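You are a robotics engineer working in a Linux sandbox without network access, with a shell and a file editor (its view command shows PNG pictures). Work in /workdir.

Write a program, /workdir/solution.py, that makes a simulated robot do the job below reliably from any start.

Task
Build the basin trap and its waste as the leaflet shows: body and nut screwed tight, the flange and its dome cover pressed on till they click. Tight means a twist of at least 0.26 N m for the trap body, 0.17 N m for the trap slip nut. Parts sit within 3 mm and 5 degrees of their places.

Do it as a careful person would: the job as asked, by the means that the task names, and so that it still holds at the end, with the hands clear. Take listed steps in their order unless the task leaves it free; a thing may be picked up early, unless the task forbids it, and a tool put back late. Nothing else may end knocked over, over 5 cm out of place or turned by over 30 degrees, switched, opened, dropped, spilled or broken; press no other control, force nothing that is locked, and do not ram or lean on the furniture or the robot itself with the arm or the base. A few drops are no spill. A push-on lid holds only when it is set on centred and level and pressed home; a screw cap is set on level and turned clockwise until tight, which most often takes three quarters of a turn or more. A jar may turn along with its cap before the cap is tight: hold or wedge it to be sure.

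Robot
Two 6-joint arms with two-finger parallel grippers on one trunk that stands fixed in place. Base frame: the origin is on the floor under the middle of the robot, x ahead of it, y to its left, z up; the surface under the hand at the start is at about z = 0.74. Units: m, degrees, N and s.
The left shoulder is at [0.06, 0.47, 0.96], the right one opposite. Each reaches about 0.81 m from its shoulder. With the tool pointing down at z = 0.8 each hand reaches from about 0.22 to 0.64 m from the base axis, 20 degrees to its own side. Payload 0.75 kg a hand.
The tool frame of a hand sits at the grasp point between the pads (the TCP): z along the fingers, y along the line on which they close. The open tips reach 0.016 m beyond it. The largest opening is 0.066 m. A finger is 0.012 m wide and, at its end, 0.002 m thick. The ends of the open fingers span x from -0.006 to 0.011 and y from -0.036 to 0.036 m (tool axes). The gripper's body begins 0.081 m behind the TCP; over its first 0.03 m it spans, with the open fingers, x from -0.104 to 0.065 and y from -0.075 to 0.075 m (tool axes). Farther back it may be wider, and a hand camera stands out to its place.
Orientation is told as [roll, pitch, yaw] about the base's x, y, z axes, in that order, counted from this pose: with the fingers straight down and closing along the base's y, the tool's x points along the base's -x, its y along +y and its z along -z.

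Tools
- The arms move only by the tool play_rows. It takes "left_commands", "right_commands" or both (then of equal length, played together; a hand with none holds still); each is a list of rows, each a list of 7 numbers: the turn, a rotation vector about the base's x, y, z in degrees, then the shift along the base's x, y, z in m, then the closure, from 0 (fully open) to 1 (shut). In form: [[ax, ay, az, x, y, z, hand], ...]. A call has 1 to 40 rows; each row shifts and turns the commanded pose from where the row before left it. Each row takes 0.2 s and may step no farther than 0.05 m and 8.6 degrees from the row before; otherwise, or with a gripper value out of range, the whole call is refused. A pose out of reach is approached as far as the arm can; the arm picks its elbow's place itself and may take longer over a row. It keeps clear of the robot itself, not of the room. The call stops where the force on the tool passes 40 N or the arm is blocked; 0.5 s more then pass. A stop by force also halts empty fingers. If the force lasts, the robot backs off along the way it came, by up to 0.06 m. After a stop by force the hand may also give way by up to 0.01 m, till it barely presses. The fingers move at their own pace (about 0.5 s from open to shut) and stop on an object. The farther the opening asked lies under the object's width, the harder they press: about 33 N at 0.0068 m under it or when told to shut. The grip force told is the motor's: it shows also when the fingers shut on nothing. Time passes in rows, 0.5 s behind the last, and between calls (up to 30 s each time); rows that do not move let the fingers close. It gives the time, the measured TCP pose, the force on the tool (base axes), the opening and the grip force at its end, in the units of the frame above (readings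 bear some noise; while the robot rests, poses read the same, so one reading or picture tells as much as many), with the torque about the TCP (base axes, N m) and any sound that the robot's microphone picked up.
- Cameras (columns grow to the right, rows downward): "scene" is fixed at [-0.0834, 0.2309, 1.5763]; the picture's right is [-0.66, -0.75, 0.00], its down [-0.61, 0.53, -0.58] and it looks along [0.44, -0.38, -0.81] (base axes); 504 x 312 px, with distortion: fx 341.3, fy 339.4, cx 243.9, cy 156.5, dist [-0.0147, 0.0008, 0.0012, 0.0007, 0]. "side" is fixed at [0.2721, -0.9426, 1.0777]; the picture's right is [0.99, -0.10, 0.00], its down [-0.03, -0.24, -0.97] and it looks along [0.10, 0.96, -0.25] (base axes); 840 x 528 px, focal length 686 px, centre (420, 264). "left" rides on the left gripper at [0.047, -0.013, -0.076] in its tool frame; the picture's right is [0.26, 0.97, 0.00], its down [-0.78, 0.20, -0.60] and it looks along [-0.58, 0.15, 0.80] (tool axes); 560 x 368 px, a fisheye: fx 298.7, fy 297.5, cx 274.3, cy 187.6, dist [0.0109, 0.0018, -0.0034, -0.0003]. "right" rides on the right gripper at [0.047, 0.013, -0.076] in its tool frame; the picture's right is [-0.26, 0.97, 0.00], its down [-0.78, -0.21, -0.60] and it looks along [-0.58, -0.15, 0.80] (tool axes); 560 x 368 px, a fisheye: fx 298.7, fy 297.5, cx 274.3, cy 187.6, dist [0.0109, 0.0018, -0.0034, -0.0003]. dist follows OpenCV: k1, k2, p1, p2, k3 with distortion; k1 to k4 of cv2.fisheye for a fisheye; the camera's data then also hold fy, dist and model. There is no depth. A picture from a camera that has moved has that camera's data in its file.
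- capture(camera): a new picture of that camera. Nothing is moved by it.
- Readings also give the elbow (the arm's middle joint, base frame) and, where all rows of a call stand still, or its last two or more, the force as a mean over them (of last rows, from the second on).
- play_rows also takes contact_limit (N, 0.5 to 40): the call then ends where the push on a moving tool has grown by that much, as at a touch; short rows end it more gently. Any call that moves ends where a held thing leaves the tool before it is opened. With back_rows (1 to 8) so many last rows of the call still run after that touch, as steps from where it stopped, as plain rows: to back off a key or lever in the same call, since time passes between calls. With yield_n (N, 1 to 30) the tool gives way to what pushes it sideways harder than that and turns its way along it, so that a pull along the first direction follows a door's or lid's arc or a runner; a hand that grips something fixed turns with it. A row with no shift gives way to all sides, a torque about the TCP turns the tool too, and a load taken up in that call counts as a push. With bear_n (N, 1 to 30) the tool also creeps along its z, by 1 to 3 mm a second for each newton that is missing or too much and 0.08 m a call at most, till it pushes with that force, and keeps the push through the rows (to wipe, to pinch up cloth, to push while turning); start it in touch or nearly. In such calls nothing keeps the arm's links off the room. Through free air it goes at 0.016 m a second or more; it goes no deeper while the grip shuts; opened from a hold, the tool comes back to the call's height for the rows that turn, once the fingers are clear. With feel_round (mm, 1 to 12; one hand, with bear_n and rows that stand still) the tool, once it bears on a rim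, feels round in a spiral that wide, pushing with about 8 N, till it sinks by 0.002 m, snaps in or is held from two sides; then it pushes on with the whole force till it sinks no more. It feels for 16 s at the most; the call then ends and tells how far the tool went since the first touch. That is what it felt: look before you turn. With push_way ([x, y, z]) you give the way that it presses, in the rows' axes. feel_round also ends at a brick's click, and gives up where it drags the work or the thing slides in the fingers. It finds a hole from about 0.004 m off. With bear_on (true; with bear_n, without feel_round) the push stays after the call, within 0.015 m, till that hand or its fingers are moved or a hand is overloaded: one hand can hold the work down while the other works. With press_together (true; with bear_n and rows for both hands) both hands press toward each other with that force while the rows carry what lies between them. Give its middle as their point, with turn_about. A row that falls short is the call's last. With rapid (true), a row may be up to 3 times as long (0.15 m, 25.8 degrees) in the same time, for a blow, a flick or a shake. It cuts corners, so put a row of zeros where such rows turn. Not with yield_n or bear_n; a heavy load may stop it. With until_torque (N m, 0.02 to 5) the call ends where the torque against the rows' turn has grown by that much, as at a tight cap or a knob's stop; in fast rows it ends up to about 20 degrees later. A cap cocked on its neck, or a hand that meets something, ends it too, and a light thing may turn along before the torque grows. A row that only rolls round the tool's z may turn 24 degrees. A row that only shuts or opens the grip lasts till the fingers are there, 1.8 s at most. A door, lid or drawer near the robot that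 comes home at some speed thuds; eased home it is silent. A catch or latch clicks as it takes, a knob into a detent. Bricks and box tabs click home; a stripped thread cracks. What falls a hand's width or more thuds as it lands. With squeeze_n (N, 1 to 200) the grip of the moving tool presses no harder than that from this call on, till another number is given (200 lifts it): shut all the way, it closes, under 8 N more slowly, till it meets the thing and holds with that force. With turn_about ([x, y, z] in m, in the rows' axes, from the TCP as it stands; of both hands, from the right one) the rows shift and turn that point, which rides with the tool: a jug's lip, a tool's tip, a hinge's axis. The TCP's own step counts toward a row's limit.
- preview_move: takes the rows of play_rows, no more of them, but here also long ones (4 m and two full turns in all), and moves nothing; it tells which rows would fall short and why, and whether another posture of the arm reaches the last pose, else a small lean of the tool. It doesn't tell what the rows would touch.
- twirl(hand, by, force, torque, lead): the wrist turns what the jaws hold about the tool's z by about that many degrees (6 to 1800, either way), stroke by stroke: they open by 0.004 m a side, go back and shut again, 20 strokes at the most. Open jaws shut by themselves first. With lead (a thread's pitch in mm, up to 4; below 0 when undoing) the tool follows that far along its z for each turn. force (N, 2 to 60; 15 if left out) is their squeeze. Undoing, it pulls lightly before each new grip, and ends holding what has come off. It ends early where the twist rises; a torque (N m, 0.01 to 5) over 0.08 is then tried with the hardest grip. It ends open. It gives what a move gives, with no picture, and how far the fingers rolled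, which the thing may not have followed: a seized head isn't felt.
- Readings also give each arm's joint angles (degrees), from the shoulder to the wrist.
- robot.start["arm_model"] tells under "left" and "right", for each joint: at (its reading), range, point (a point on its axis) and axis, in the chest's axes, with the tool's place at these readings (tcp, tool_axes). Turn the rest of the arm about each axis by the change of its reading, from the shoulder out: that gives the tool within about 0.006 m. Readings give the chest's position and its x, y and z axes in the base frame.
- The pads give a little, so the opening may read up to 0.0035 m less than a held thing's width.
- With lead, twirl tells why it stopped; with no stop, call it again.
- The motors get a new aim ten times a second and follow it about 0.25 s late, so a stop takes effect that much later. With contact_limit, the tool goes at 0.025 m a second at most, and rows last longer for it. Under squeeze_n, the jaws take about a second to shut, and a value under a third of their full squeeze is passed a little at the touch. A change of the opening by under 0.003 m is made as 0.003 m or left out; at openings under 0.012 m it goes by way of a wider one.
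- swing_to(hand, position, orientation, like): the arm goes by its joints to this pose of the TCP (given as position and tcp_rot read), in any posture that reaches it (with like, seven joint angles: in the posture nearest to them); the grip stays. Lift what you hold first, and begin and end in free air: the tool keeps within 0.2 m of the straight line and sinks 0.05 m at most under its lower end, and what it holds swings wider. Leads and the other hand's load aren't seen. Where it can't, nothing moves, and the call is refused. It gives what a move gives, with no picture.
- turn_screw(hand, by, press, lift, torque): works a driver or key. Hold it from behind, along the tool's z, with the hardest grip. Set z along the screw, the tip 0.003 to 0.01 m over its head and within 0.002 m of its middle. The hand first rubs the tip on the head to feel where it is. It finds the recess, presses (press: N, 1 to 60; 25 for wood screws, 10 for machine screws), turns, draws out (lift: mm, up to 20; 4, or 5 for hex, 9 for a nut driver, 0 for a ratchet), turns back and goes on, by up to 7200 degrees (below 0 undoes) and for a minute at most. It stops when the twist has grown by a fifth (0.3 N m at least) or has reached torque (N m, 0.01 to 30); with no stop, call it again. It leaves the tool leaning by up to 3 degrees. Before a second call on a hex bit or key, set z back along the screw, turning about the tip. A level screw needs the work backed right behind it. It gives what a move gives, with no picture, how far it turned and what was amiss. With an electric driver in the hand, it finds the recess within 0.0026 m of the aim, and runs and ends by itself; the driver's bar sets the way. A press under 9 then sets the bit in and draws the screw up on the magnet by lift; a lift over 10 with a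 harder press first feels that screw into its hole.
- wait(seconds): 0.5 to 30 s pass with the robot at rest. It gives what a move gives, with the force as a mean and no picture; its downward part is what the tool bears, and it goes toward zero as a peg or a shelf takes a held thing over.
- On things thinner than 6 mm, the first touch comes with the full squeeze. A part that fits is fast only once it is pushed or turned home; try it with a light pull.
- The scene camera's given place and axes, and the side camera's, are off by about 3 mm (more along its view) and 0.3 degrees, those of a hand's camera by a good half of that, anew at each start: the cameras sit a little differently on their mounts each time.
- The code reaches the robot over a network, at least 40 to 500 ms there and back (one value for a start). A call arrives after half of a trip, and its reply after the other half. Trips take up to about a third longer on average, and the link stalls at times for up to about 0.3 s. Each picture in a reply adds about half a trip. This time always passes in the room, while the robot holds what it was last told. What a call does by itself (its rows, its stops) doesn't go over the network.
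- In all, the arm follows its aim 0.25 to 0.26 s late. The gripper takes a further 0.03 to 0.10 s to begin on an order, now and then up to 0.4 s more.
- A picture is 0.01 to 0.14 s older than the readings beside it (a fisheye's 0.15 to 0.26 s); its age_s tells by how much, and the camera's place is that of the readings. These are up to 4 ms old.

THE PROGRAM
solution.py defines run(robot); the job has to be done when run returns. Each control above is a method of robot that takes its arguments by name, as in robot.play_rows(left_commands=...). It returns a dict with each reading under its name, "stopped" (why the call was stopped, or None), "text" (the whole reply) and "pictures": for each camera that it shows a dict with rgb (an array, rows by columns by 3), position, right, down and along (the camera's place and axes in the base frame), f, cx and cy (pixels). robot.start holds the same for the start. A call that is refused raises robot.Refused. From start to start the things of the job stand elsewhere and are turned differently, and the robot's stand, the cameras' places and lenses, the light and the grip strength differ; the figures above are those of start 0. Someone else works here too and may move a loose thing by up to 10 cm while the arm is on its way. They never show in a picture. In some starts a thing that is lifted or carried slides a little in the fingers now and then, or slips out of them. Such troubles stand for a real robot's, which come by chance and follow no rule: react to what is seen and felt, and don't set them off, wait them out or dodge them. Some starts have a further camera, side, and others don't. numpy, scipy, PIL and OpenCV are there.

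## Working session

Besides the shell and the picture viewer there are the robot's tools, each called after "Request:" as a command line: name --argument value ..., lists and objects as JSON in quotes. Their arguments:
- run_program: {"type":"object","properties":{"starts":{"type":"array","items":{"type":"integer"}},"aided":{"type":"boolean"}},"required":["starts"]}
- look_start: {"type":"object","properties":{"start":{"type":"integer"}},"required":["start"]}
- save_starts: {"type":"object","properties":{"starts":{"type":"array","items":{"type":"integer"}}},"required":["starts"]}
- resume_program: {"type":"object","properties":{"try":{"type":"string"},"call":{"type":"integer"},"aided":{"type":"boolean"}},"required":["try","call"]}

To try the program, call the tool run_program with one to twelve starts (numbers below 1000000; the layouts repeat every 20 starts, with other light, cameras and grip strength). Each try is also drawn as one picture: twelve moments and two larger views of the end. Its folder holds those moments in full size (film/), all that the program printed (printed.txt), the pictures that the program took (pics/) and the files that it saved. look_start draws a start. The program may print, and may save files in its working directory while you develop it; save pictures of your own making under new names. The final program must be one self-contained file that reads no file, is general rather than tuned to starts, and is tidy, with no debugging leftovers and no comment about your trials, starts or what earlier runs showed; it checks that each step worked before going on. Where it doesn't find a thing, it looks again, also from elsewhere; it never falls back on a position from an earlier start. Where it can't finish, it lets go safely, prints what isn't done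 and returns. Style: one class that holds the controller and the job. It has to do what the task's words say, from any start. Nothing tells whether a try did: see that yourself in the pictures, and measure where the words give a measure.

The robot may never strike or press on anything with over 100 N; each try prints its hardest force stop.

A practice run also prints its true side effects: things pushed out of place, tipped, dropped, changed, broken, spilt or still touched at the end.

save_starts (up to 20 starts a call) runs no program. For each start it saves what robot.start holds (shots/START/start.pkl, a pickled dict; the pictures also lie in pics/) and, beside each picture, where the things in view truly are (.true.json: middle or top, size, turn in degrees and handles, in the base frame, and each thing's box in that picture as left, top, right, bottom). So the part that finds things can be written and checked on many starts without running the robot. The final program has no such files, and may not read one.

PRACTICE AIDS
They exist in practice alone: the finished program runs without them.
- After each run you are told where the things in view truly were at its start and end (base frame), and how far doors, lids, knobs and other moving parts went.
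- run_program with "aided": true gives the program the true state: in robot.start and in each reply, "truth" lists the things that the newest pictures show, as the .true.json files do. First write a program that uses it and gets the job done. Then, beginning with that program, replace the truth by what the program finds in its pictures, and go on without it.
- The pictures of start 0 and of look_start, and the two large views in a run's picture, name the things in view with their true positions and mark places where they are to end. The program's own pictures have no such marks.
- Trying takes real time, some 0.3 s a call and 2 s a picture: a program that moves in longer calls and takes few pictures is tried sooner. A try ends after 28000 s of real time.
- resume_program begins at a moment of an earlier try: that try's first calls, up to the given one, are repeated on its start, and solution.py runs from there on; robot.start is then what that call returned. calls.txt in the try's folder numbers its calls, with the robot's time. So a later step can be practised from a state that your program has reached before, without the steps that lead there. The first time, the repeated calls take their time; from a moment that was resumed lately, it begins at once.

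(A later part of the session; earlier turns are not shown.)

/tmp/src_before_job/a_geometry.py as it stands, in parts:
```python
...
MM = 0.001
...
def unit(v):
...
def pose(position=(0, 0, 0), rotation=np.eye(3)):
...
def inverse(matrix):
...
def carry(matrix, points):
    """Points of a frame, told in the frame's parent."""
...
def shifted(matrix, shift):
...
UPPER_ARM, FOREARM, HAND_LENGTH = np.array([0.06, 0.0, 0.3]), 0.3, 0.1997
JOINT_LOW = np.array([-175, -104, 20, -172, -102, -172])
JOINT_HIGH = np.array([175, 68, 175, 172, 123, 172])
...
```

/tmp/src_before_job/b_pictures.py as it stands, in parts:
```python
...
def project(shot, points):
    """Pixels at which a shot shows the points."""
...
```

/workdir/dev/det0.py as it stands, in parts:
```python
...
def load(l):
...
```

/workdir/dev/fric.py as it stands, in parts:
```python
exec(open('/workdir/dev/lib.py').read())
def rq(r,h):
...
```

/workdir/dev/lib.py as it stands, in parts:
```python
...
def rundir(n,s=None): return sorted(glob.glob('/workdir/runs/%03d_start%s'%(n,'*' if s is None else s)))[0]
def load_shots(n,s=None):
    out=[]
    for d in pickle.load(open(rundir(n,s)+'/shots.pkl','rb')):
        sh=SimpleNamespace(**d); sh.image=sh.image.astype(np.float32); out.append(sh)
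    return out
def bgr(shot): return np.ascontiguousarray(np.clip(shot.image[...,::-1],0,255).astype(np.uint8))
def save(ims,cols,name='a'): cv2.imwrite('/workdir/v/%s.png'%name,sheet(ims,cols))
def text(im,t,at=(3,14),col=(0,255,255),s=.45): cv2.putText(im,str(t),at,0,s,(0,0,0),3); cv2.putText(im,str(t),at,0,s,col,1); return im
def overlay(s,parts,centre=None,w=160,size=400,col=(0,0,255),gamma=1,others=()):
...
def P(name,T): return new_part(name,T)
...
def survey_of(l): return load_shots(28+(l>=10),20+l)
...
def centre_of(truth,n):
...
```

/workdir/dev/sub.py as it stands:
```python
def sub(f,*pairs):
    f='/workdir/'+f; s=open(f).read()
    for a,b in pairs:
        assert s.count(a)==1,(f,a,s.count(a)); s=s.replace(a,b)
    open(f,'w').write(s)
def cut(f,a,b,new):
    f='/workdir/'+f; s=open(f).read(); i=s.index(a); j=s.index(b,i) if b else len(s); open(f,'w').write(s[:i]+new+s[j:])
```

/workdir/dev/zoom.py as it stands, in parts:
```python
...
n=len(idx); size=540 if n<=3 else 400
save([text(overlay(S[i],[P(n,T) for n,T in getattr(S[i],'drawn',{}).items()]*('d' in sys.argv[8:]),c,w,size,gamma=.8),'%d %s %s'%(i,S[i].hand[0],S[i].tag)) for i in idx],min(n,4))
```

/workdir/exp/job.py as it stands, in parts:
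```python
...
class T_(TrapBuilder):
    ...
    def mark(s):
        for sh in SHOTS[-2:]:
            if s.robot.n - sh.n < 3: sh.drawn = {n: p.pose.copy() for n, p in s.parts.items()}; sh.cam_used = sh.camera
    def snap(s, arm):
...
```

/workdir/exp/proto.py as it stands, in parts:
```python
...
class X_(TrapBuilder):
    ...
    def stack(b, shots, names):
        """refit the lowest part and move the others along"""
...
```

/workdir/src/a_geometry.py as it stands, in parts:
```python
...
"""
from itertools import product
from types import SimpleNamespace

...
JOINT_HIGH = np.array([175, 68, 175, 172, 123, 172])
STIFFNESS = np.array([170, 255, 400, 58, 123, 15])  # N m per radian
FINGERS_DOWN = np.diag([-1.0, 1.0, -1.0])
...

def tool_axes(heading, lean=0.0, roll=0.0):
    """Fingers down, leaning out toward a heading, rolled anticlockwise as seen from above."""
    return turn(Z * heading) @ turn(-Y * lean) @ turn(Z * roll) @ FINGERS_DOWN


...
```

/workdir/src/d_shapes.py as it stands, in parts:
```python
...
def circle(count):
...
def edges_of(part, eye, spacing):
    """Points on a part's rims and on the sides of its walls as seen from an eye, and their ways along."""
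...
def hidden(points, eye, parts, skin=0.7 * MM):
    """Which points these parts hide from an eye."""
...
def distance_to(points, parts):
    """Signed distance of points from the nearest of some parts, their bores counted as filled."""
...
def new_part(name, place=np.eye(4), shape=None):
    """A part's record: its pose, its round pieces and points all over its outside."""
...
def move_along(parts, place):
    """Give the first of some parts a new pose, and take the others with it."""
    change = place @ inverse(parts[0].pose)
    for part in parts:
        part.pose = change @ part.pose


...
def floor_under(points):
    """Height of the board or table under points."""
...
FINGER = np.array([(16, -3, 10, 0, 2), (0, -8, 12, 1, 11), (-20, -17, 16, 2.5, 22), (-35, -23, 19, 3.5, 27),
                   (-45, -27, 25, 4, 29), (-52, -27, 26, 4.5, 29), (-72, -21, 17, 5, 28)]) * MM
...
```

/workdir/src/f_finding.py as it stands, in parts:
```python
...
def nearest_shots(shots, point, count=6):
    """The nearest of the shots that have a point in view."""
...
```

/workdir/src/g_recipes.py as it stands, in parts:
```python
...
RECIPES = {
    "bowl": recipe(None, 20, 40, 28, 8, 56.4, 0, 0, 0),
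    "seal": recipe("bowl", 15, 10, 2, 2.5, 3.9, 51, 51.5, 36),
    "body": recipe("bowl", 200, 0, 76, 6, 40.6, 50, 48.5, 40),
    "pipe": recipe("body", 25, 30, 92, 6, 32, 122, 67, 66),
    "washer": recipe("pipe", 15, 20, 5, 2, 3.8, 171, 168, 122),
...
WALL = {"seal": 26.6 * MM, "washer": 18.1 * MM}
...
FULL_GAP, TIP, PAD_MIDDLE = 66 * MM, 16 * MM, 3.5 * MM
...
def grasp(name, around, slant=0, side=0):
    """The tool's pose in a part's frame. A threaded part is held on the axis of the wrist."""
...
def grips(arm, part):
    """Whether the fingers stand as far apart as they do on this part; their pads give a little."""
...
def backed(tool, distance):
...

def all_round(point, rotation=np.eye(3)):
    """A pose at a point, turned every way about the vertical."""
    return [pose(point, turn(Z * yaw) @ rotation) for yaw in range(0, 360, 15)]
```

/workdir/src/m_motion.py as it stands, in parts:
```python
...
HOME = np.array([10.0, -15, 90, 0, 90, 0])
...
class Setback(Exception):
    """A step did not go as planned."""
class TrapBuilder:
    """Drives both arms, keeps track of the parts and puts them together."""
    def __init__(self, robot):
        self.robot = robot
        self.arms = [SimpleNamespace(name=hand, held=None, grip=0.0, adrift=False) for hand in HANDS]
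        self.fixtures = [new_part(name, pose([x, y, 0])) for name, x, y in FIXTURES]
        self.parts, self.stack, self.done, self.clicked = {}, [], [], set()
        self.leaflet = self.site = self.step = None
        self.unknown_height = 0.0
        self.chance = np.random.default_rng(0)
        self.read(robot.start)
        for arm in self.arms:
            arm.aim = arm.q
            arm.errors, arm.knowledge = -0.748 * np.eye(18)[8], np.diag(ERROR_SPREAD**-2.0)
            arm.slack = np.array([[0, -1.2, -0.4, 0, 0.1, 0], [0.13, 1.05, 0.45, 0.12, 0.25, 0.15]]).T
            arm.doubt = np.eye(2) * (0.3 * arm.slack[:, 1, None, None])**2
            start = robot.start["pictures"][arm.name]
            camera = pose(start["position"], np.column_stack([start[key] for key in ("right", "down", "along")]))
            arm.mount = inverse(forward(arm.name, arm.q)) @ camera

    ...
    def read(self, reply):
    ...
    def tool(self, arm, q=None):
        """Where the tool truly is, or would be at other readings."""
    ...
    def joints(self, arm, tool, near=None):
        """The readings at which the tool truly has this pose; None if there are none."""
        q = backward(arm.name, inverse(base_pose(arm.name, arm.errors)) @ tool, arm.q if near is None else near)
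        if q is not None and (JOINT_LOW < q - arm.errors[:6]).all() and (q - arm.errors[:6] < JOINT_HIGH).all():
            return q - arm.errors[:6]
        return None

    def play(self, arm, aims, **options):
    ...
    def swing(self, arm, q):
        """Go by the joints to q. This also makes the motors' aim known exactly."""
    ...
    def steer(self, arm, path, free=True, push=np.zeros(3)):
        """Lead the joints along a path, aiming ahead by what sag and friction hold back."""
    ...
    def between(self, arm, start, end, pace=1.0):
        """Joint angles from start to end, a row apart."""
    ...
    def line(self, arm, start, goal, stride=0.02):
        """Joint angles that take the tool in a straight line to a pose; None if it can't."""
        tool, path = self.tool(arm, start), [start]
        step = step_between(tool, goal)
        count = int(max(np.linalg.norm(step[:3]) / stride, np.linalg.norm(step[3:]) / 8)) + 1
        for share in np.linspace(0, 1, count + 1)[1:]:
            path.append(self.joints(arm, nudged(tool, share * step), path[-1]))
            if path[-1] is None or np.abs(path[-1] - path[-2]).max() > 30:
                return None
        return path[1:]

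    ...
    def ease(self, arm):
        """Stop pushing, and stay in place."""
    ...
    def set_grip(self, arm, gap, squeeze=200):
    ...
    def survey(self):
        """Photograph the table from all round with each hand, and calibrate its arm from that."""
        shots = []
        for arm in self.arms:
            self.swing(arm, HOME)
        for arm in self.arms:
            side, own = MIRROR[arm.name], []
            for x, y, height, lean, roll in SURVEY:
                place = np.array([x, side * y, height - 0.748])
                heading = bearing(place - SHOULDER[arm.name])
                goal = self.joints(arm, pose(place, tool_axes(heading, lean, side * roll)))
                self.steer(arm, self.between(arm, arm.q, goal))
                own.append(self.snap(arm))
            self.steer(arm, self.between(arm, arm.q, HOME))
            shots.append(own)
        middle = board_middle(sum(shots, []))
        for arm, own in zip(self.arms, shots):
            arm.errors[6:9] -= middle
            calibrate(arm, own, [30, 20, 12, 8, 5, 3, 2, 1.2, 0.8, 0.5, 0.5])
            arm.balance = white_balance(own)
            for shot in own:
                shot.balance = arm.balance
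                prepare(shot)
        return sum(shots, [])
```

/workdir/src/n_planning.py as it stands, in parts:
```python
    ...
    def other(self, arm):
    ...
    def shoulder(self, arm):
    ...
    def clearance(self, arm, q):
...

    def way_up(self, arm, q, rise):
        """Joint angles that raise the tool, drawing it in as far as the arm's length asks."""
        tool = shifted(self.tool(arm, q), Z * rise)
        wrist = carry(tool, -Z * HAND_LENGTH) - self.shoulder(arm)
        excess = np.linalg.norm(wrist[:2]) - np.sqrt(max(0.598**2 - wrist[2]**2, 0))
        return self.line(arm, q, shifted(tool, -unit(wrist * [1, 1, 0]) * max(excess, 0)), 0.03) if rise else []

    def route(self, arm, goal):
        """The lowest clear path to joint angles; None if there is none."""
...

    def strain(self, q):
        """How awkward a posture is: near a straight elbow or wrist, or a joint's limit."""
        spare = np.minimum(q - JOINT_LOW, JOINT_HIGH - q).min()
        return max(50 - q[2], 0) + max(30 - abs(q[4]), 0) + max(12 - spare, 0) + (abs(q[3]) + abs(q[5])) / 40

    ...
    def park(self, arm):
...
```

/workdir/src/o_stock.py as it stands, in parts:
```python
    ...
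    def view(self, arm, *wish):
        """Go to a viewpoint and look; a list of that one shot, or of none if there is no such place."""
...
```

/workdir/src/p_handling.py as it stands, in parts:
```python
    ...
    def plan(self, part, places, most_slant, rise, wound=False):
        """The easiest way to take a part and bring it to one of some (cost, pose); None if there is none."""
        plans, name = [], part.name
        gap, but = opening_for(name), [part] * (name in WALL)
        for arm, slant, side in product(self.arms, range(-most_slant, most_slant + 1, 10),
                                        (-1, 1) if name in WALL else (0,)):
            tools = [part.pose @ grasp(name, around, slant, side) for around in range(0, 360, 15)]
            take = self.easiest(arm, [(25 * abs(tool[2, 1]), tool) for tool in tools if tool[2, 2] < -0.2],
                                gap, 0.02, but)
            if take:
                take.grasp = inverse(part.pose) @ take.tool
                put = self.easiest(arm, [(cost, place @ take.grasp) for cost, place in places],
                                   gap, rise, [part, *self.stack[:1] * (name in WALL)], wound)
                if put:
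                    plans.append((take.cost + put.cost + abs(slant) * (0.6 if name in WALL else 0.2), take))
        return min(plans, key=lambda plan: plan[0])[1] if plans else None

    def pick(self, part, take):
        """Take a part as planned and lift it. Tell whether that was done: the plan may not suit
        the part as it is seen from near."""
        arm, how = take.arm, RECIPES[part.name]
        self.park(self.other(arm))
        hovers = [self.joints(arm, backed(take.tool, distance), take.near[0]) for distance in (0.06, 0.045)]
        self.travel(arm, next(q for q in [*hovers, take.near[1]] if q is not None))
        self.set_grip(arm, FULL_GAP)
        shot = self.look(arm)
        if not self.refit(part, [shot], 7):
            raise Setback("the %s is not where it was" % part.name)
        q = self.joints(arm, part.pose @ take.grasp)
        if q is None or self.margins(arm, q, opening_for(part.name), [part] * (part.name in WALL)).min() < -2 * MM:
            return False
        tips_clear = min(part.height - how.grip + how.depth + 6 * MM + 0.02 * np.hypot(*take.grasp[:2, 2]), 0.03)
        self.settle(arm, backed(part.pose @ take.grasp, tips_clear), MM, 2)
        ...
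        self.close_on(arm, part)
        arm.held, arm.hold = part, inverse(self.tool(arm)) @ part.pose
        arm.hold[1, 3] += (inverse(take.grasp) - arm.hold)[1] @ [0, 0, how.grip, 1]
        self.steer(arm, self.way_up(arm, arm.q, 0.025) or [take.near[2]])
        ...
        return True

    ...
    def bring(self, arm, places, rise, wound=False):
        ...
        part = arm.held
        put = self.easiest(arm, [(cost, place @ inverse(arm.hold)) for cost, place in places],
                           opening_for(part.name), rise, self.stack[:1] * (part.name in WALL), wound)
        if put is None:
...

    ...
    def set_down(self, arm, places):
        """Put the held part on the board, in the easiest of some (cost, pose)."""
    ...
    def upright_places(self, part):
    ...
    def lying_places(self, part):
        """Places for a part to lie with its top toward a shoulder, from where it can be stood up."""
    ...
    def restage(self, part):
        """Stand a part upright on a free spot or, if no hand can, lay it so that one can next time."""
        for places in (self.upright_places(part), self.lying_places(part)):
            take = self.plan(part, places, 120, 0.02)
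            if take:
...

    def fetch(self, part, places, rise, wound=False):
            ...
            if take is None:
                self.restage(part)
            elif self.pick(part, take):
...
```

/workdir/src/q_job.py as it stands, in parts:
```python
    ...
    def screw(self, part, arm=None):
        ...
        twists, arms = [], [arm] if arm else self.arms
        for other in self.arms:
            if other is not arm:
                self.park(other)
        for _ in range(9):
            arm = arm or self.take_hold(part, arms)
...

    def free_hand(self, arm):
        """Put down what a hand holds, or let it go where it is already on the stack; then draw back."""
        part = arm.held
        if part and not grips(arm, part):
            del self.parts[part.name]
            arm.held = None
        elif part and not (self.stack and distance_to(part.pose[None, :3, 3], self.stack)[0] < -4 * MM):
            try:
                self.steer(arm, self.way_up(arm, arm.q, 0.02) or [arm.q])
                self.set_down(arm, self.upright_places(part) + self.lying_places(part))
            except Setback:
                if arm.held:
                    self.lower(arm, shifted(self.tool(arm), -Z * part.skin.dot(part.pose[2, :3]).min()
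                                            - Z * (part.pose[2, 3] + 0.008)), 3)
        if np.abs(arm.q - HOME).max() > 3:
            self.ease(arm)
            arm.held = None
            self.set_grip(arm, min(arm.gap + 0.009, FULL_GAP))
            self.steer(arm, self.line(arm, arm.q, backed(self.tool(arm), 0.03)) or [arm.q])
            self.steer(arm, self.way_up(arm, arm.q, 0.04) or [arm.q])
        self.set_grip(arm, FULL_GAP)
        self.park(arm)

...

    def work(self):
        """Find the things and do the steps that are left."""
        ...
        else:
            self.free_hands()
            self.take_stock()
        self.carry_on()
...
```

```bash
cd /workdir && cat > dev/view.py <<'EOF'
"""python dev/view.py RUN START from to [w] : overlays of the shots taken between two calls"""
exec(open('/workdir/dev/lib.py').read())
n,s,a,b=map(int,sys.argv[1:5]); w=int(sys.argv[5]) if len(sys.argv)>5 else 0
ims=[]
for sh in load_shots(n,s,a,b):
    parts=[P(k,T) for k,T in sh.drawn.items()]; sh.camera=getattr(sh,'cam_used',sh.camera)
    if w:
        c=sh.drawn.get(sh.tag); c=carry(c,Z*new_part(sh.tag).height/2) if c is not None else None
        im=overlay(sh,parts,c,w,420,gamma=.8)
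    else:
        im=bgr(sh); eye=sh.camera[:3,3]
        for p in parts:
            pts,_=edges_of(p,eye,4*np.linalg.norm(eye-p.pose[:3,3])/300); pts=pts[~hidden(pts,eye,parts)]
            for u in project(sh,pts):
                if abs(u).max()<2000: cv2.circle(im,(int(u[0]*8),int(u[1]*8)),5,(0,0,255) if p.name!='washer' else (255,255,0),-1,cv2.LINE_AA,3)
        im=im[::-1,::-1].copy()
    ims.append(text(im,'%d %s %s'%(sh.n,sh.hand,sh.tag)))
save(ims,(4 if len(ims)>6 else 3 if len(ims)>4 else 2) if w else 3 if len(ims)>4 else 2); print(len(ims))
EOF
python - <<'EOF'
exec(open('/workdir/dev/sub.py').read())
cut('dev/lib.py','def load_shots','def bgr','''def load_shots(n,s=None,a=-1,b=1e9):
    out=[]
    for d in pickle.load(open(rundir(n,s)+'/shots.pkl','rb')):
        if not a<=d.get('n',0)<=b: continue
        sh=SimpleNamespace(**d)
        if sh.image.ndim<3: sh.image=cv2.GaussianBlur(cv2.imdecode(sh.image,1).astype(np.float32),(0,0),.7)
        sh.image=sh.image.astype(np.float32); out.append(sh)
    return out
''')
EOF
python dev/view.py 035 20 550 578
```

```text
10
```

View /workdir/v/a.png

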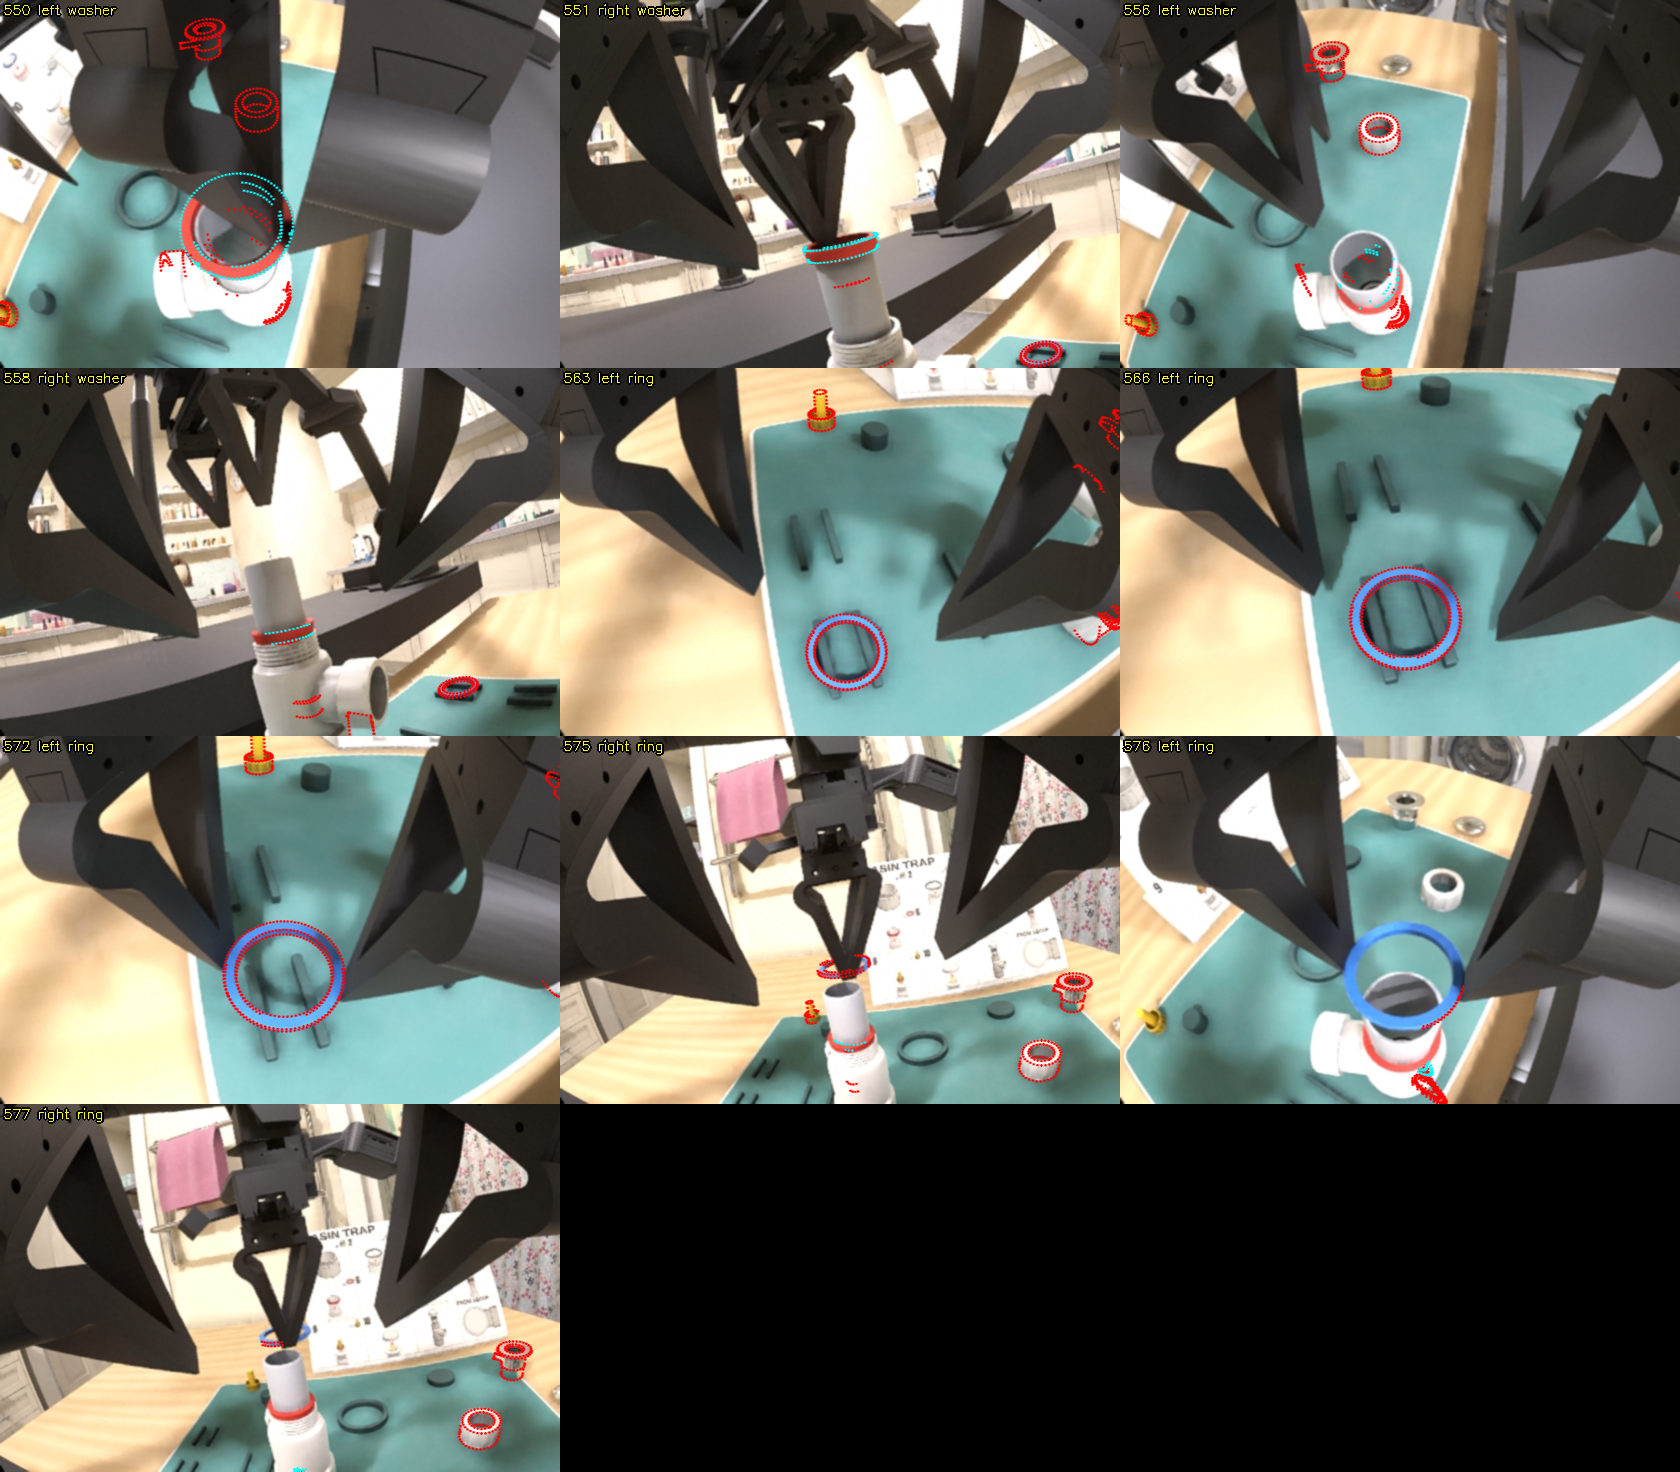

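```bash
cd /workdir && python - <<'EOF'
exec(open('/workdir/dev/lib.py').read())
for sh in load_shots(35,20,500,577):
    print(sh.n,[(k,round(float(np.linalg.det(T[:3,:3])),3)) for k,T in sh.drawn.items() if k in('bowl','seal','body','pipe','washer')])
for k,T in sh.drawn.items(): print(k,T[:3,3]*1e3,T[:3,2])
EOF
grep stock runs/035_start20/printed.txt | cut -c1-150 | tail -32
```

```text
501 [('bowl', 1.0), ('seal', 1.0), ('body', 1.0), ('pipe', 1.0), ('washer', 1.0)]
504 [('bowl', 1.0), ('seal', 1.0), ('body', 1.0), ('pipe', 1.0), ('washer', 1.0)]
505 [('bowl', 1.0), ('seal', 1.0), ('body', 1.0), ('pipe', 1.0), ('washer', 1.0)]
506 [('bowl', 1.0), ('seal', 1.0), ('body', 1.0), ('pipe', 1.0), ('washer', 1.0)]
508 [('bowl', 0.999), ('seal', 0.999), ('body', 0.999), ('pipe', 0.999), ('washer', 1.0)]
509 [('bowl', 0.999), ('seal', 0.999), ('body', 0.999), ('pipe', 0.999), ('washer', 1.0)]
524 [('bowl', 0.997), ('seal', 0.997), ('body', 0.997), ('pipe', 0.997), ('washer', 1.0)]
525 [('bowl', 0.997), ('seal', 0.997), ('body', 0.997), ('pipe', 0.997), ('washer', 1.0)]
527 [('bowl', 0.992), ('seal', 0.992), ('body', 0.992), ('pipe', 0.992), ('washer', 1.0)]
528 [('bowl', 0.992), ('seal', 0.992), ('body', 0.992), ('pipe', 0.992), ('washer', 1.0)]
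535 [('bowl', 0.977), ('seal', 0.977), ('body', 0.977), ('pipe', 0.977), ('washer', 1.0)]
536 [('bowl', 0.977), ('seal', 0.977), ('body', 0.977), ('pipe', 0.977), ('washer', 1.0)]
539 [('bowl', 0.933), ('seal', 0.933), ('body', 0.933), ('pipe', 0.933), ('washer', 1.0)]
540 [('bowl', 0.933), ('seal', 0.933), ('body', 0.933), ('pipe', 0.933), ('washer', 1.0)]
550 [('bowl', 0.813), ('seal', 0.813), ('body', 0.813), ('pipe', 0.813), ('washer', 1.0)]
551 [('bowl', 0.813), ('seal', 0.813), ('body', 0.813), ('pipe', 0.813), ('washer', 1.0)]
556 [('bowl', 0.537), ('seal', 0.537), ('body', 0.537), ('pipe', 0.537), ('washer', 1.0)]
558 [('bowl', 0.537), ('seal', 0.537), ('body', 0.537), ('pipe', 0.537), ('washer', 1.0)]
563 [('bowl', 0.537), ('seal', 0.537), ('body', 0.537), ('pipe', 0.537), ('washer', 1.0)]
566 [('bowl', 0.537), ('seal', 0.537), ('body', 0.537), ('pipe', 0.537), ('washer', 1.0)]
572 [('bowl', 0.537), ('seal', 0.537), ('body', 0.537), ('pipe', 0.537), ('washer', 1.0)]
575 [('bowl', 0.537), ('seal', 0.537), ('body', 0.537), ('pipe', 0.537), ('washer', 1.0)]
576 [('bowl', 0.155), ('seal', 0.155), ('body', 0.155), ('pipe', 0.155), ('washer', 0.289)]
577 [('bowl', 0.155), ('seal', 0.155), ('body', 0.155), ('pipe', 0.155), ('washer', 0.289)]
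bowl [-112.55   57.9     0.1 ] [ 0.04 -0.03  0.36]
seal [-111.22   56.99   12.98] [ 0.04 -0.03  0.36]
body [-110.42   56.37   14.55] [ 0.05 -0.03  0.36]
pipe [-107.91   55.26   24.12] [-0.01 -0.01  0.36]
washer [-108.91   53.9    61.64] [ 0.02 -0.02  0.5 ]
ring [-110.07   55.99  188.43] [-0.    0.01  1.  ]
nut [ -52.2  -142.64    0.02] [0. 0. 1.]
basket [138.04 190.16   0.04] [ 0. -0.  1.]
flange [  65.16 -254.55   -0.03] [-0. -0.  1.]
dome [  81.18 -252.73   14.35] [ 0.26 -0.41  0.87]
[55 155s] stock washer at [-9.7, 225.4, 7.2] tilt 0.0  | true mid [-10.0, 225.0, 10.0] tilt 0 z [7.0, 14.0]
[55 155s] stock ring at [-90.0, 225.6, 7.2] tilt 0.0  | true mid [-90.0, 225.0, 8.0] tilt 0 z [7.0, 10.0]
[55 155s] stock body at [94.8, -135.7, -0.0] tilt 0.0  | true mid [95.0, -148.0, 41.0] tilt 0 z [0.0, 82.0]
[55 155s] stock bowl at [-93.1, -56.7, 0.2] tilt 0.0  | true mid [-93.0, -56.0, 25.0] tilt 0 z [0.0, 50.0]
[55 155s] stock nut at [-98.9, 39.9, 0.0] tilt 0.0  | true mid [-99.0, 40.0, 12.0] tilt 0 z [0.0, 24.0]
[55 155s] stock pipe at [108.1, -8.0, 0.2] tilt 0.0  | true mid [108.0, -8.0, 52.0] tilt 0 z [0.0, 105.0]
[55 155s] stock basket at [136.8, 190.0, 0.0] tilt 0.0  | true mid [138.0, 189.0, 19.0] tilt 0 z [0.0, 38.0]
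[55 155s] stock seal at [-75.3, 124.9, 7.0] tilt 0.0  | true mid [-75.0, 125.0, 9.0] tilt 0 z [7.0, 11.0]
[55 155s] stock flange at [64.5, -254.2, 0.1] tilt 0.0  | true mid [64.0, -254.0, 23.0] tilt 0 z [0.0, 46.0]
[55 155s] stock dome at [-33.0, -309.2, -3.6] tilt 31.1  | true mid [-28.0, -310.0, -1.0] tilt 0 z [-8.0, 7.0]
[423 914s] stock bowl at [-113.3, 61.6, 0.1] tilt 0.0  | true mid [-113.0, 60.0, 25.0] tilt 0 z [0.0, 50.0]
[423 914s] stock seal at [-113.3, 61.7, 36.0] tilt 0.0  | true mid [-113.0, 61.0, 38.0] tilt 0 z [36.0, 40.0]
[423 914s] stock body at [-113.3, 60.4, 40.3] tilt 0.7  | true mid [-100.0, 66.0, 81.0] tilt 0 z [40.0, 122.0]
[423 914s] stock pipe at [-113.1, 60.6, 66.0] tilt 0.0  | true mid [-113.0, 60.0, 118.0] tilt 0 z [66.0, 171.0]
[423 914s] stock washer at [-9.9, 225.8, 7.1] tilt 0.0  | true mid [-9.0, 225.0, 10.0] tilt 0 z [7.0, 14.0]
[423 914s] stock ring at [-90.1, 226.0, 7.1] tilt 0.0  | true mid [-89.0, 225.0, 8.0] tilt 0 z [7.0, 10.0]
[423 914s] stock nut at [-50.9, -143.2, 0.1] tilt 0.0  | true mid [-52.0, -143.0, 12.0] tilt 0 z [0.0, 24.0]
[423 914s] stock basket at [137.2, 189.5, 0.0] tilt 0.0  | true mid [138.0, 189.0, 19.0] tilt 0 z [0.0, 38.0]
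[423 914s] stock flange at [65.8, -254.1, -0.1] tilt 0.0  | true mid [64.0, -254.0, 23.0] tilt 0 z [0.0, 46.0]
[488 1079s] stock bowl at [-112.9, 60.2, 0.1] tilt 0.0  | true mid [-113.0, 60.0, 25.0] tilt 0 z [0.0, 50.0]
[488 1079s] stock seal at [-112.8, 60.4, 36.0] tilt 0.0  | true mid [-113.0, 61.0, 38.0] tilt 0 z [36.0, 40.0]
[488 1079s] stock body at [-112.9, 59.1, 40.3] tilt 0.7  | true mid [-100.0, 66.0, 81.0] tilt 0 z [40.0, 122.0]
[488 1079s] stock pipe at [-112.6, 59.2, 66.0] tilt 0.0  | true mid [-113.0, 60.0, 118.0] tilt 0 z [66.0, 171.0]
[488 1079s] stock washer at [-8.9, 225.7, 7.1] tilt 0.0  | true mid [-8.0, 225.0, 10.0] tilt 0 z [7.0, 14.0]
[488 1079s] stock ring at [-89.7, 225.3, 7.0] tilt 0.0  | true mid [-89.0, 225.0, 8.0] tilt 0 z [7.0, 10.0]
[488 1079s] stock nut at [-52.2, -142.6, 0.0] tilt 0.0  | true mid [-52.0, -143.0, 12.0] tilt 0 z [0.0, 24.0]
[488 1079s] stock basket at [138.0, 190.2, 0.0] tilt 0.0  | true mid [138.0, 189.0, 19.0] tilt 0 z [0.0, 38.0]
[488 1079s] stock flange at [65.2, -254.6, -0.0] tilt 0.0  | true mid [64.0, -254.0, 23.0] tilt 0 z [0.0, 46.0]
[488 1079s] stock dome at [81.2, -252.7, 14.3] tilt 29.2  | true mid [-28.0, -310.0, -1.0] tilt 0 z [-8.0, 7.0]
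```

```bash
cd /workdir && cat >> dev/lib.py <<'EOF'
def builder_of(path):
    n,state,truth=pickle.load(open(path,'rb')); b=TrapBuilder.__new__(TrapBuilder); vars(b).update(state); b.truth=truth; return b
EOF
grep -B3 -A3 SETBACK runs/035_start21/printed.txt | grep -v stock | cut -c1-200 | head -12; python - <<'EOF'
exec(open('/workdir/dev/lib.py').read())
b=builder_of('runs/035_start20/ck_05_washer.pkl')
for a in b.arms:
    t=time.time(); c=b.clearance(a,a.q); t1=time.time()-t
    print(a.name,a.q,b.tool(a)[:3,3],b.tool(a)[:3,2],'clear',c,t1, b.route(a,HOME) is not None)
a=b.arms[0]
print([round(b.clearance(a,q),3) for q in b.between(a,a.q,HOME)])
for r in (.04,.09): 
    w=b.way_up(a,a.q,r); print(w and [round(b.clearance(a,q),3) for q in w+b.between(a,w[-1],HOME)])
b=builder_of('runs/035_start21/ck_06_washer.pkl')
for a in b.arms: print(a.name,a.q,b.tool(a)[:3,3],b.tool(a)[:3,2])
EOF
```

```text
[172 379s]   proud 0.3
checkpoint 03_body call 172
[172 379s] === STEP body
[172 379s] SETBACK found no clear way for the left hand ['carry_on', 'build_in', 'build_in', 'mount', 'fetch', 'park', 'travel']
Setback: found no clear way for the left hand
checkpoint work1 call 172
[206 475s] doubts [[-116.0, -284.6, 7.1]] found 10
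--
[457 1017s]   proud 0.3
checkpoint 06_washer call 457
[457 1017s] === STEP washer
[459 1030s] SETBACK the arm was stopped: out of reach ['carry_on', 'build_in', 'build_in', 'mount', 'fetch', 'park', 'travel']
left [ 88.83   8.43 122.6  -83.3   48.49 121.98] [-0.2   0.11  0.2 ] [ 0.72 -0.47 -0.5 ] clear 0.03280665799935973 0.004302263259887695 False
right [64.91 24.31 77.64 -0.34 67.06  6.82] [-0.11  0.06  0.2 ] [ 0.08  0.15 -0.99] clear 0.02177337739511041 0.0031354427337646484 True
[np.float64(0.013), np.float64(-0.002), np.float64(-0.012), np.float64(-0.012), np.float64(-0.015), np.float64(0.001), np.float64(-0.006), np.float64(-0.013), np.float64(-0.013), np.float64(-0.006), np.float64(0.011), np.float64(0.026), np.float64(0.043), np.float64(0.059), np.float64(0.075), np.float64(0.091), np.float64(0.205), np.float64(0.211), np.float64(0.218), np.float64(0.225), np.float64(0.233), np.float64(0.241), np.float64(0.25), np.float64(0.259), np.float64(0.269), np.float64(0.279), np.float64(0.289), np.float64(0.3)]
[np.float64(0.023), np.float64(0.016), np.float64(0.0), np.float64(-0.009), np.float64(-0.014), np.float64(-0.006), np.float64(-0.003), np.float64(-0.007), np.float64(-0.014), np.float64(-0.01), np.float64(-0.007), np.float64(0.005), np.float64(0.022), np.float64(0.037), np.float64(0.054), np.float64(0.07), np.float64(0.085), np.float64(0.217), np.float64(0.223), np.float64(0.229), np.float64(0.235), np.float64(0.242), np.float64(0.249), np.float64(0.256), np.float64(0.264), np.float64(0.273), np.float64(0.281), np.float64(0.29), np.float64(0.3)]
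[np.float64(0.019), np.float64(0.003), np.float64(-0.0), np.float64(-0.01), np.float64(-0.009), np.float64(-0.005), np.float64(-0.003), np.float64(-0.009), np.float64(-0.008), np.float64(-0.009), np.float64(0.005), np.float64(0.013), np.float64(0.025), np.float64(0.042), np.float64(0.059), np.float64(0.076), np.float64(0.092), np.float64(0.237), np.float64(0.242), np.float64(0.247), np.float64(0.252), np.float64(0.258), np.float64(0.264), np.float64(0.27), np.float64(0.277), np.float64(0.284), np.float64(0.292), np.float64(0.3)]
left [ 57.31  12.65 102.12   1.06  35.27  -0.94] [-0.12  0.04  0.19] [ 0.27 -0.44 -0.86]
right [ 70.98   9.53 124.8   59.37 -26.44 -43.97] [-0.17 -0.04  0.21] [ 0.64  0.65 -0.42]
```

```bash
cd /workdir && python - <<'EOF'
exec(open('/workdir/dev/sub.py').read())
sub('src/d_shapes.py',("""    change = place @ inverse(parts[0].pose)
""","""    change = place @ np.linalg.inv(parts[0].pose)
"""))
sub('src/a_geometry.py',("from itertools import product\n","from contextlib import suppress\nfrom itertools import groupby, product\n"),
("""STIFFNESS =""","""# Within this many degrees of straight, rows may flip the wrist over.
STRAIGHT_WRIST = 10
STIFFNESS ="""))
sub('src/m_motion.py',("""        if q is not None and (JOINT_LOW < q - arm.errors[:6]).all() and (q - arm.errors[:6] < JOINT_HIGH).all():
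            return q - arm.errors[:6]
        return None
""","""        return q - arm.errors[:6] if q is not None and allowed(q - arm.errors[:6]) else None
"""),
("""            if path[-1] is None or np.abs(path[-1] - path[-2]).max() > 30:""","""            if path[-1] is None or np.abs(path[-1] - path[-2]).max() > 30 or path[-1][4] * path[-2][4] < 0:"""))
sub('src/a_geometry.py',("""def tool_axes(""",'''def allowed(q):
    return (JOINT_LOW < q).all() and (q < JOINT_HIGH).all() and abs(q[4]) > STRAIGHT_WRIST


def tool_axes('''))
cut('src/n_planning.py','    def way_up','    def strain','''    def way_up(self, arm, q, rise, back=0.0):
        """Joint angles that raise the tool and back it off, drawing it in as far as the arm's length asks."""
        tool = shifted(backed(self.tool(arm, q), back), Z * rise)
        wrist = carry(tool, -Z * HAND_LENGTH) - self.shoulder(arm)
        excess = np.linalg.norm(wrist[:2]) - np.sqrt(max(0.598**2 - wrist[2]**2, 0))
        return self.line(arm, q, shifted(tool, -unit(wrist * [1, 1, 0]) * max(excess, 0)), 0.03) if rise + back else []

    def route(self, arm, goal, detours=0):
        """The lowest clear path to joint angles: direct, by way of home or by one of some random
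        detours. None if there is none."""
        least = min(self.clearance(arm, arm.q), self.clearance(arm, goal))
        need = min(0.015, 0.7 * least - MM, least - MM) - 0.003 * (detours > 0)
        level = self.tool(arm, goal)[2, 3] - self.tool(arm)[2, 3]
        rises = [(0, 0)] + [(rise + max(level, 0), rise + max(-level, 0)) for rise in (0, 0.04, 0.09, 0.15, 0.22)]
        ends = [(self.way_up(arm, arm.q, first, back), self.way_up(arm, goal, last, back))
                for back in (0, 0.06) for first, last in rises]
        asides = filter(allowed, [end + self.chance.normal(0, 15, 6) for end in [arm.q, goal] * detours])
        for via, (out, into) in product([[], [HOME], *([aside] for aside in asides)], ends):
            if out is None or into is None:
                continue
            stops = [[arm.q, *out][-1], *via, [goal, *into][-1]]
            over = sum((self.between(arm, a, b) for a, b in zip(stops, stops[1:])), [])
            path = out + over + [goal, *into][::-1][1:]
            if all(self.clearance(arm, q) > need for q in path) and \\
                    all(self.clearance(arm, (a + b) / 2) > need for a, b in zip([arm.q, *path], path)):
                return path
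        return None

    def travel(self, arm, goal):
        """Go to joint angles round whatever is in the way, swinging by the joints through a straight wrist."""
        if np.abs(goal - arm.q).max() < 1:
            return
        path = self.route(arm, goal) or self.route(arm, goal, 40)
        if path is None:
            raise Setback("found no clear way for the %s hand" % arm.name)
        for bend, stretch in groupby((q for q in path if abs(q[4]) > STRAIGHT_WRIST), lambda q: np.sign(q[4])):
            stretch = list(stretch)
            if bend != np.sign(arm.q[4]):
                self.swing(arm, stretch[0])
            self.steer(arm, stretch)

''')
sub('src/n_planning.py',("""        return max(50 - q[2], 0) + max(30 - abs(q[4]), 0) + max(12 - spare, 0) + (abs(q[3]) + abs(q[5])) / 40""",
"""        wrist = max(30 - abs(q[4]), 0) + 10 * (q[4] < 0) + (abs(q[3]) + abs(q[5])) / 40
        return max(50 - q[2], 0) + max(12 - spare, 0) + wrist"""),
("""            self.swing(arm, HOME)
""",'''            self.swing(arm, HOME)

    def park_both(self):
        """Send both hands home, first the one that has a clear way."""
        for arm in sorted(self.arms, key=lambda arm: self.route(arm, HOME) is None):
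            self.park(arm)
'''))
sub('src/p_handling.py',("""            for arm in self.arms:
                self.park(arm)
            take = self.plan(part, places, RECIPES""","""            self.park_both()
            take = self.plan(part, places, RECIPES"""),
("""[part, *self.stack[:1] * (name in WALL)], wound)""","""[part, *self.stack * (name in WALL)], wound)"""),
("""rise, self.stack[:1] * (part.name in WALL), wound)""","""rise, self.stack * (part.name in WALL), wound)"""),
("""            tools = [part.pose @ grasp(name, around, slant, side) for around in range(0, 360, 15)]""",
 """            tools = [off_floor(part.pose @ grasp(name, around, slant, side)) for around in range(0, 360, 15)]"""),
("""[(cost, place @ take.grasp) for cost, place in places]""","""[(cost, off_floor(place @ take.grasp)) for cost, place in places]"""),
("""[(cost, place @ inverse(arm.hold)) for cost, place in places]""","""[(cost, off_floor(place @ inverse(arm.hold))) for cost, place in places]"""),
("""        self.park(self.other(arm))
        hovers""","""        hovers"""),
("""        arm.held, arm.hold = part, inverse(self.tool(arm)) @ part.pose
""","""        arm.held, arm.hold, arm.source = part, inverse(self.tool(arm)) @ part.pose, part.pose
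"""),
("""        for places in (self.upright_places(part), self.lying_places(part)):
""","""        self.park_both()
        for places in (self.upright_places(part), self.lying_places(part)):
"""))
sub('src/g_recipes.py',("""def all_round(""",'''def off_floor(tool):
    """The tool's pose, raised by a little if its fingertips would reach into what lies flat under a thin part."""
    tips = carry(tool, FINGER[0, [[1, 3, 0], [2, 3, 0]]])
    return shifted(tool, Z * np.clip(np.max(floor_under(tips) - tips[:, 2]), 0, 0.003))


def all_round('''))
sub('src/q_job.py',("""                for arm in self.arms:
                    self.park(arm)
                self.restage(part)""","""                self.restage(part)"""),
("""        for arm in self.arms:
            self.park(arm)

        def touching""","""        self.park_both()

        def touching"""),
("""        for other in self.arms:
            if other is not arm:
                self.park(other)
""","""        if arm:
            self.park(self.other(arm))
        else:
            self.park_both()
"""),
("""        for arm in self.arms:
            self.park(arm)

    def build(self)""","""        self.park_both()

    def build(self)"""),
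("""        self.free_hands()
        print("Not done:",""","""        with suppress(Setback, self.robot.Refused):
            self.free_hands()
        print("Not done:","""))
cut('src/q_job.py','    def free_hand(','    def work(','''    def free_hand(self, arm):
        """Put down what a hand holds, or let it go where it is already on the stack; then draw back."""
        part = arm.held
        if part and not grips(arm, part):
            del self.parts[part.name]
        elif part and not (self.stack and distance_to(part.pose[None, :3, 3], self.stack)[0] < -4 * MM):
            self.steer(arm, self.way_up(arm, arm.q, 0.02) or [arm.q])
            self.set_down(arm, [(0, arm.source)] + self.upright_places(part) + self.lying_places(part))
        arm.held = None
        if np.abs(arm.q - HOME).max() > 3:
            self.ease(arm)
            self.set_grip(arm, min(arm.gap + 0.009, FULL_GAP))
            self.steer(arm, self.way_up(arm, arm.q, 0, 0.03) or [arm.q])
        self.set_grip(arm, FULL_GAP)
        self.park(arm)

    def free_hands(self):
        """Empty both hands and send them home, first the one that only looks on."""
        for arm in sorted(self.arms, key=lambda arm: (arm.held is not None, -self.clearance(arm, arm.q))):
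            self.free_hand(arm)

''')
EOF
grep -n "def keep" -A12 dev/harness.py | head -3; ls dev; sed -n 1,60p dev/det1.py
```

```text
37:def keep(shot, tag=''):
38-    shot.tag = tag; shot.truth = dict(TRUTH); SHOTS.append(shot); return shot
39-def dump():
base0.py
calls.py
cam0.py
col.py
det0.py
det1.py
det2.py
det3.py
det4.py
det5.py
det6.py
div.py
fit0.py
fit1.py
fric.py
fric2.py
harness.py
k2.py
kin0.py
layouts.py
lib.py
loc0.py
ls.py
meas.py
plot.py
prof.py
rows.py
s1.py
s2.py
s3.py
s4.py
shape.py
show.py
slack.py
stiff.py
sub.py
surv.py
t_cal.py
v1.py
view.py
zoom.py
__name__='x'; exec(open('/workdir/dev/det0.py').read())
for l in map(int,sys.argv[1:]):
    S=load(l); tr=S[-1].truth; t=time.time(); Lf=find_leaflet(S); hull,vac=hull_of(S,Lf); done=[]; out=[]
    for n in ['washer','ring','body','bowl','nut','pipe','basket','seal','flange','dome']:
        p=new_part(n); c=centre_of(tr,n); mid=lambda T:carry(T,[.013*(n=='body'),0,p.height/2])
        R=find_part(p,S,hull,vac,done); sc,p.pose=R[0]; e=np.linalg.norm(mid(p.pose)-c)*1e3; tl=angle(p.pose[:3,2],Z)
        wrong=[s for s,T in R if np.linalg.norm(mid(T)-mid(p.pose))>.008 or angle(T[:3,2],p.pose[:3,2])>30 and n!='pipe']
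        bad=e>4 or abs(tl-tr[n]['tilt'])>7
        (bad or sc-max(wrong+[0])<.03 or sc<.15) and out.append('%s%s %.2f/%.2f %.1f %d/%d'%('**'*bool(bad),n[:3],sc,max(wrong+[0]),e,tl,tr[n]['tilt'])+(str((mid(p.pose)*1e3).round()) if e>30 else ''))
        done.append(p); vac&=distance_to(FIELD[:,:,3].reshape(-1,3),[p]).reshape(vac.shape)>.008
    print(l,' | '.join(out),'t%d'%(time.time()-t),flush=True)
```

```bash
cd /workdir && cat dev/det0.py; python - <<'EOF'
exec(open('/workdir/dev/lib.py').read())
ims=[]
for s in (20,21):
    S=load_shots(35,s,0,60); tr=S[-1].truth; c=centre_of(tr,'dome'); print(tr['dome'])
    for sh in S: sh.free=np.ones(sh.image.shape[:2],np.uint8)
    for sh in nearest_shots(S,c,8):
        ims.append(text(overlay(sh,[],c,100,210),'%d %.2f'%(sh.n,np.linalg.norm(sh.camera[:3,3]-c))))
for l in range(2,20,1):
    S=survey_of(l); tr=S[-1].truth; c=centre_of(tr,'dome')
    for sh in S: sh.free=np.ones(sh.image.shape[:2],np.uint8)
    for sh in nearest_shots(S,c,2)[:1+(l<8)]: ims.append(text(overlay(sh,[],c,100,210),'L%d %.2f t%d'%(l,np.linalg.norm(sh.camera[:3,3]-c),tr['dome']['tilt'])))
    print(l,(c*1e3).round(),end=' ')
save(ims,8)
EOF
```

```text
exec(open('/workdir/dev/lib.py').read())
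NAMES=['bowl','seal','body','pipe','washer','ring','nut','flange','basket','dome']
def load(l):
    S=survey_of(l)
    for s in S: prepare(s)
    for h in HANDS:
        bal=white_balance([s for s in S if s.hand==h])
        for s in S:
            if s.hand==h: s.balance=bal
    return S
if __name__=='__main__':
  ims=[]
  for l in map(int,sys.argv[1:]):
    S=load(l); tr=S[-1].truth; t=time.time(); Lf=find_leaflet(S)
    if 'leaflet' in tr: print('leaflet',Lf[:2,3]*1e3,round(bearing(Lf[:3,0]),1),'true',(centre_of(tr,'leaflet')[:2]-.0965*Lf[:2,0])*1e3,tr['leaflet']['yaw']-tr['board']['yaw'],round(time.time()-t,1))
    t=time.time(); pts=FIELD+Z*floor_under(FIELD)[...,None]; V=hues_at(pts.reshape(len(pts),-1,3),S).reshape(*pts.shape[:3],-1); print('vol',round(time.time()-t,1))
    op=off_leaflet(FIELD[:,:,3].reshape(-1,3),Lf).reshape(FIELD.shape[:2])>.005
    ims+=[cv2.resize((np.clip(V[::-1,::-1,k,[WOOD,GREY,GREY]]*[.5,1,1]*(.5+.5*op[::-1,::-1,None]),0,1)*255).astype(np.uint8),None,fx=2,fy=2) for k in (0,3,7)]
    for n in NAMES:
        p=new_part(n); t=time.time(); G=guesses(p,stances(p),V,op,5); c=centre_of(tr,n)
        print(n,tr[n]['tilt'],[(round(float(s),2),int(np.linalg.norm(carry(T,[.013*(n=='body'),0,p.height/2])-c)*1e3),int(angle(T[:3,2],Z))) for s,T in G],round(time.time()-t,1))
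  save(ims,3)
{'name': 'waste dome cover', 'centre': [0.359, -0.381, 0.747], 'size': [0.052, 0.052, 0.015], 'yaw': -157.0, 'tilt': 0, 'foot_top_z': [0.74, 0.755]}
{'name': 'waste dome cover', 'centre': [0.333, -0.277, 0.752], 'size': [0.052, 0.052, 0.015], 'yaw': -24.0, 'tilt': 10, 'foot_top_z': [0.738, 0.765]}
2 [  19. -245.    7.] 3 [ -75. -276.    5.] 4 [ -95. -256.    7.] 5 [  15. -197.    7.] 6 [ -82. -242.    7.] 7 [ -49. -187.    7.] 8 [ -65. -252.    7.] 9 [  -4. -269.    7.] 10 [ -62. -317.   -1.] 11 [  19. -308.   -1.] 12 [  98. -283.    4.] 13 [-101. -203.    7.] 14 [-119. -277.    5.] 15 [-132. -196.    7.] 16 [  19. -357.   -1.] 17 [-111. -309.   -1.] 18 [  39. -299.   -1.] 19 [-123. -241.    7.] 
```

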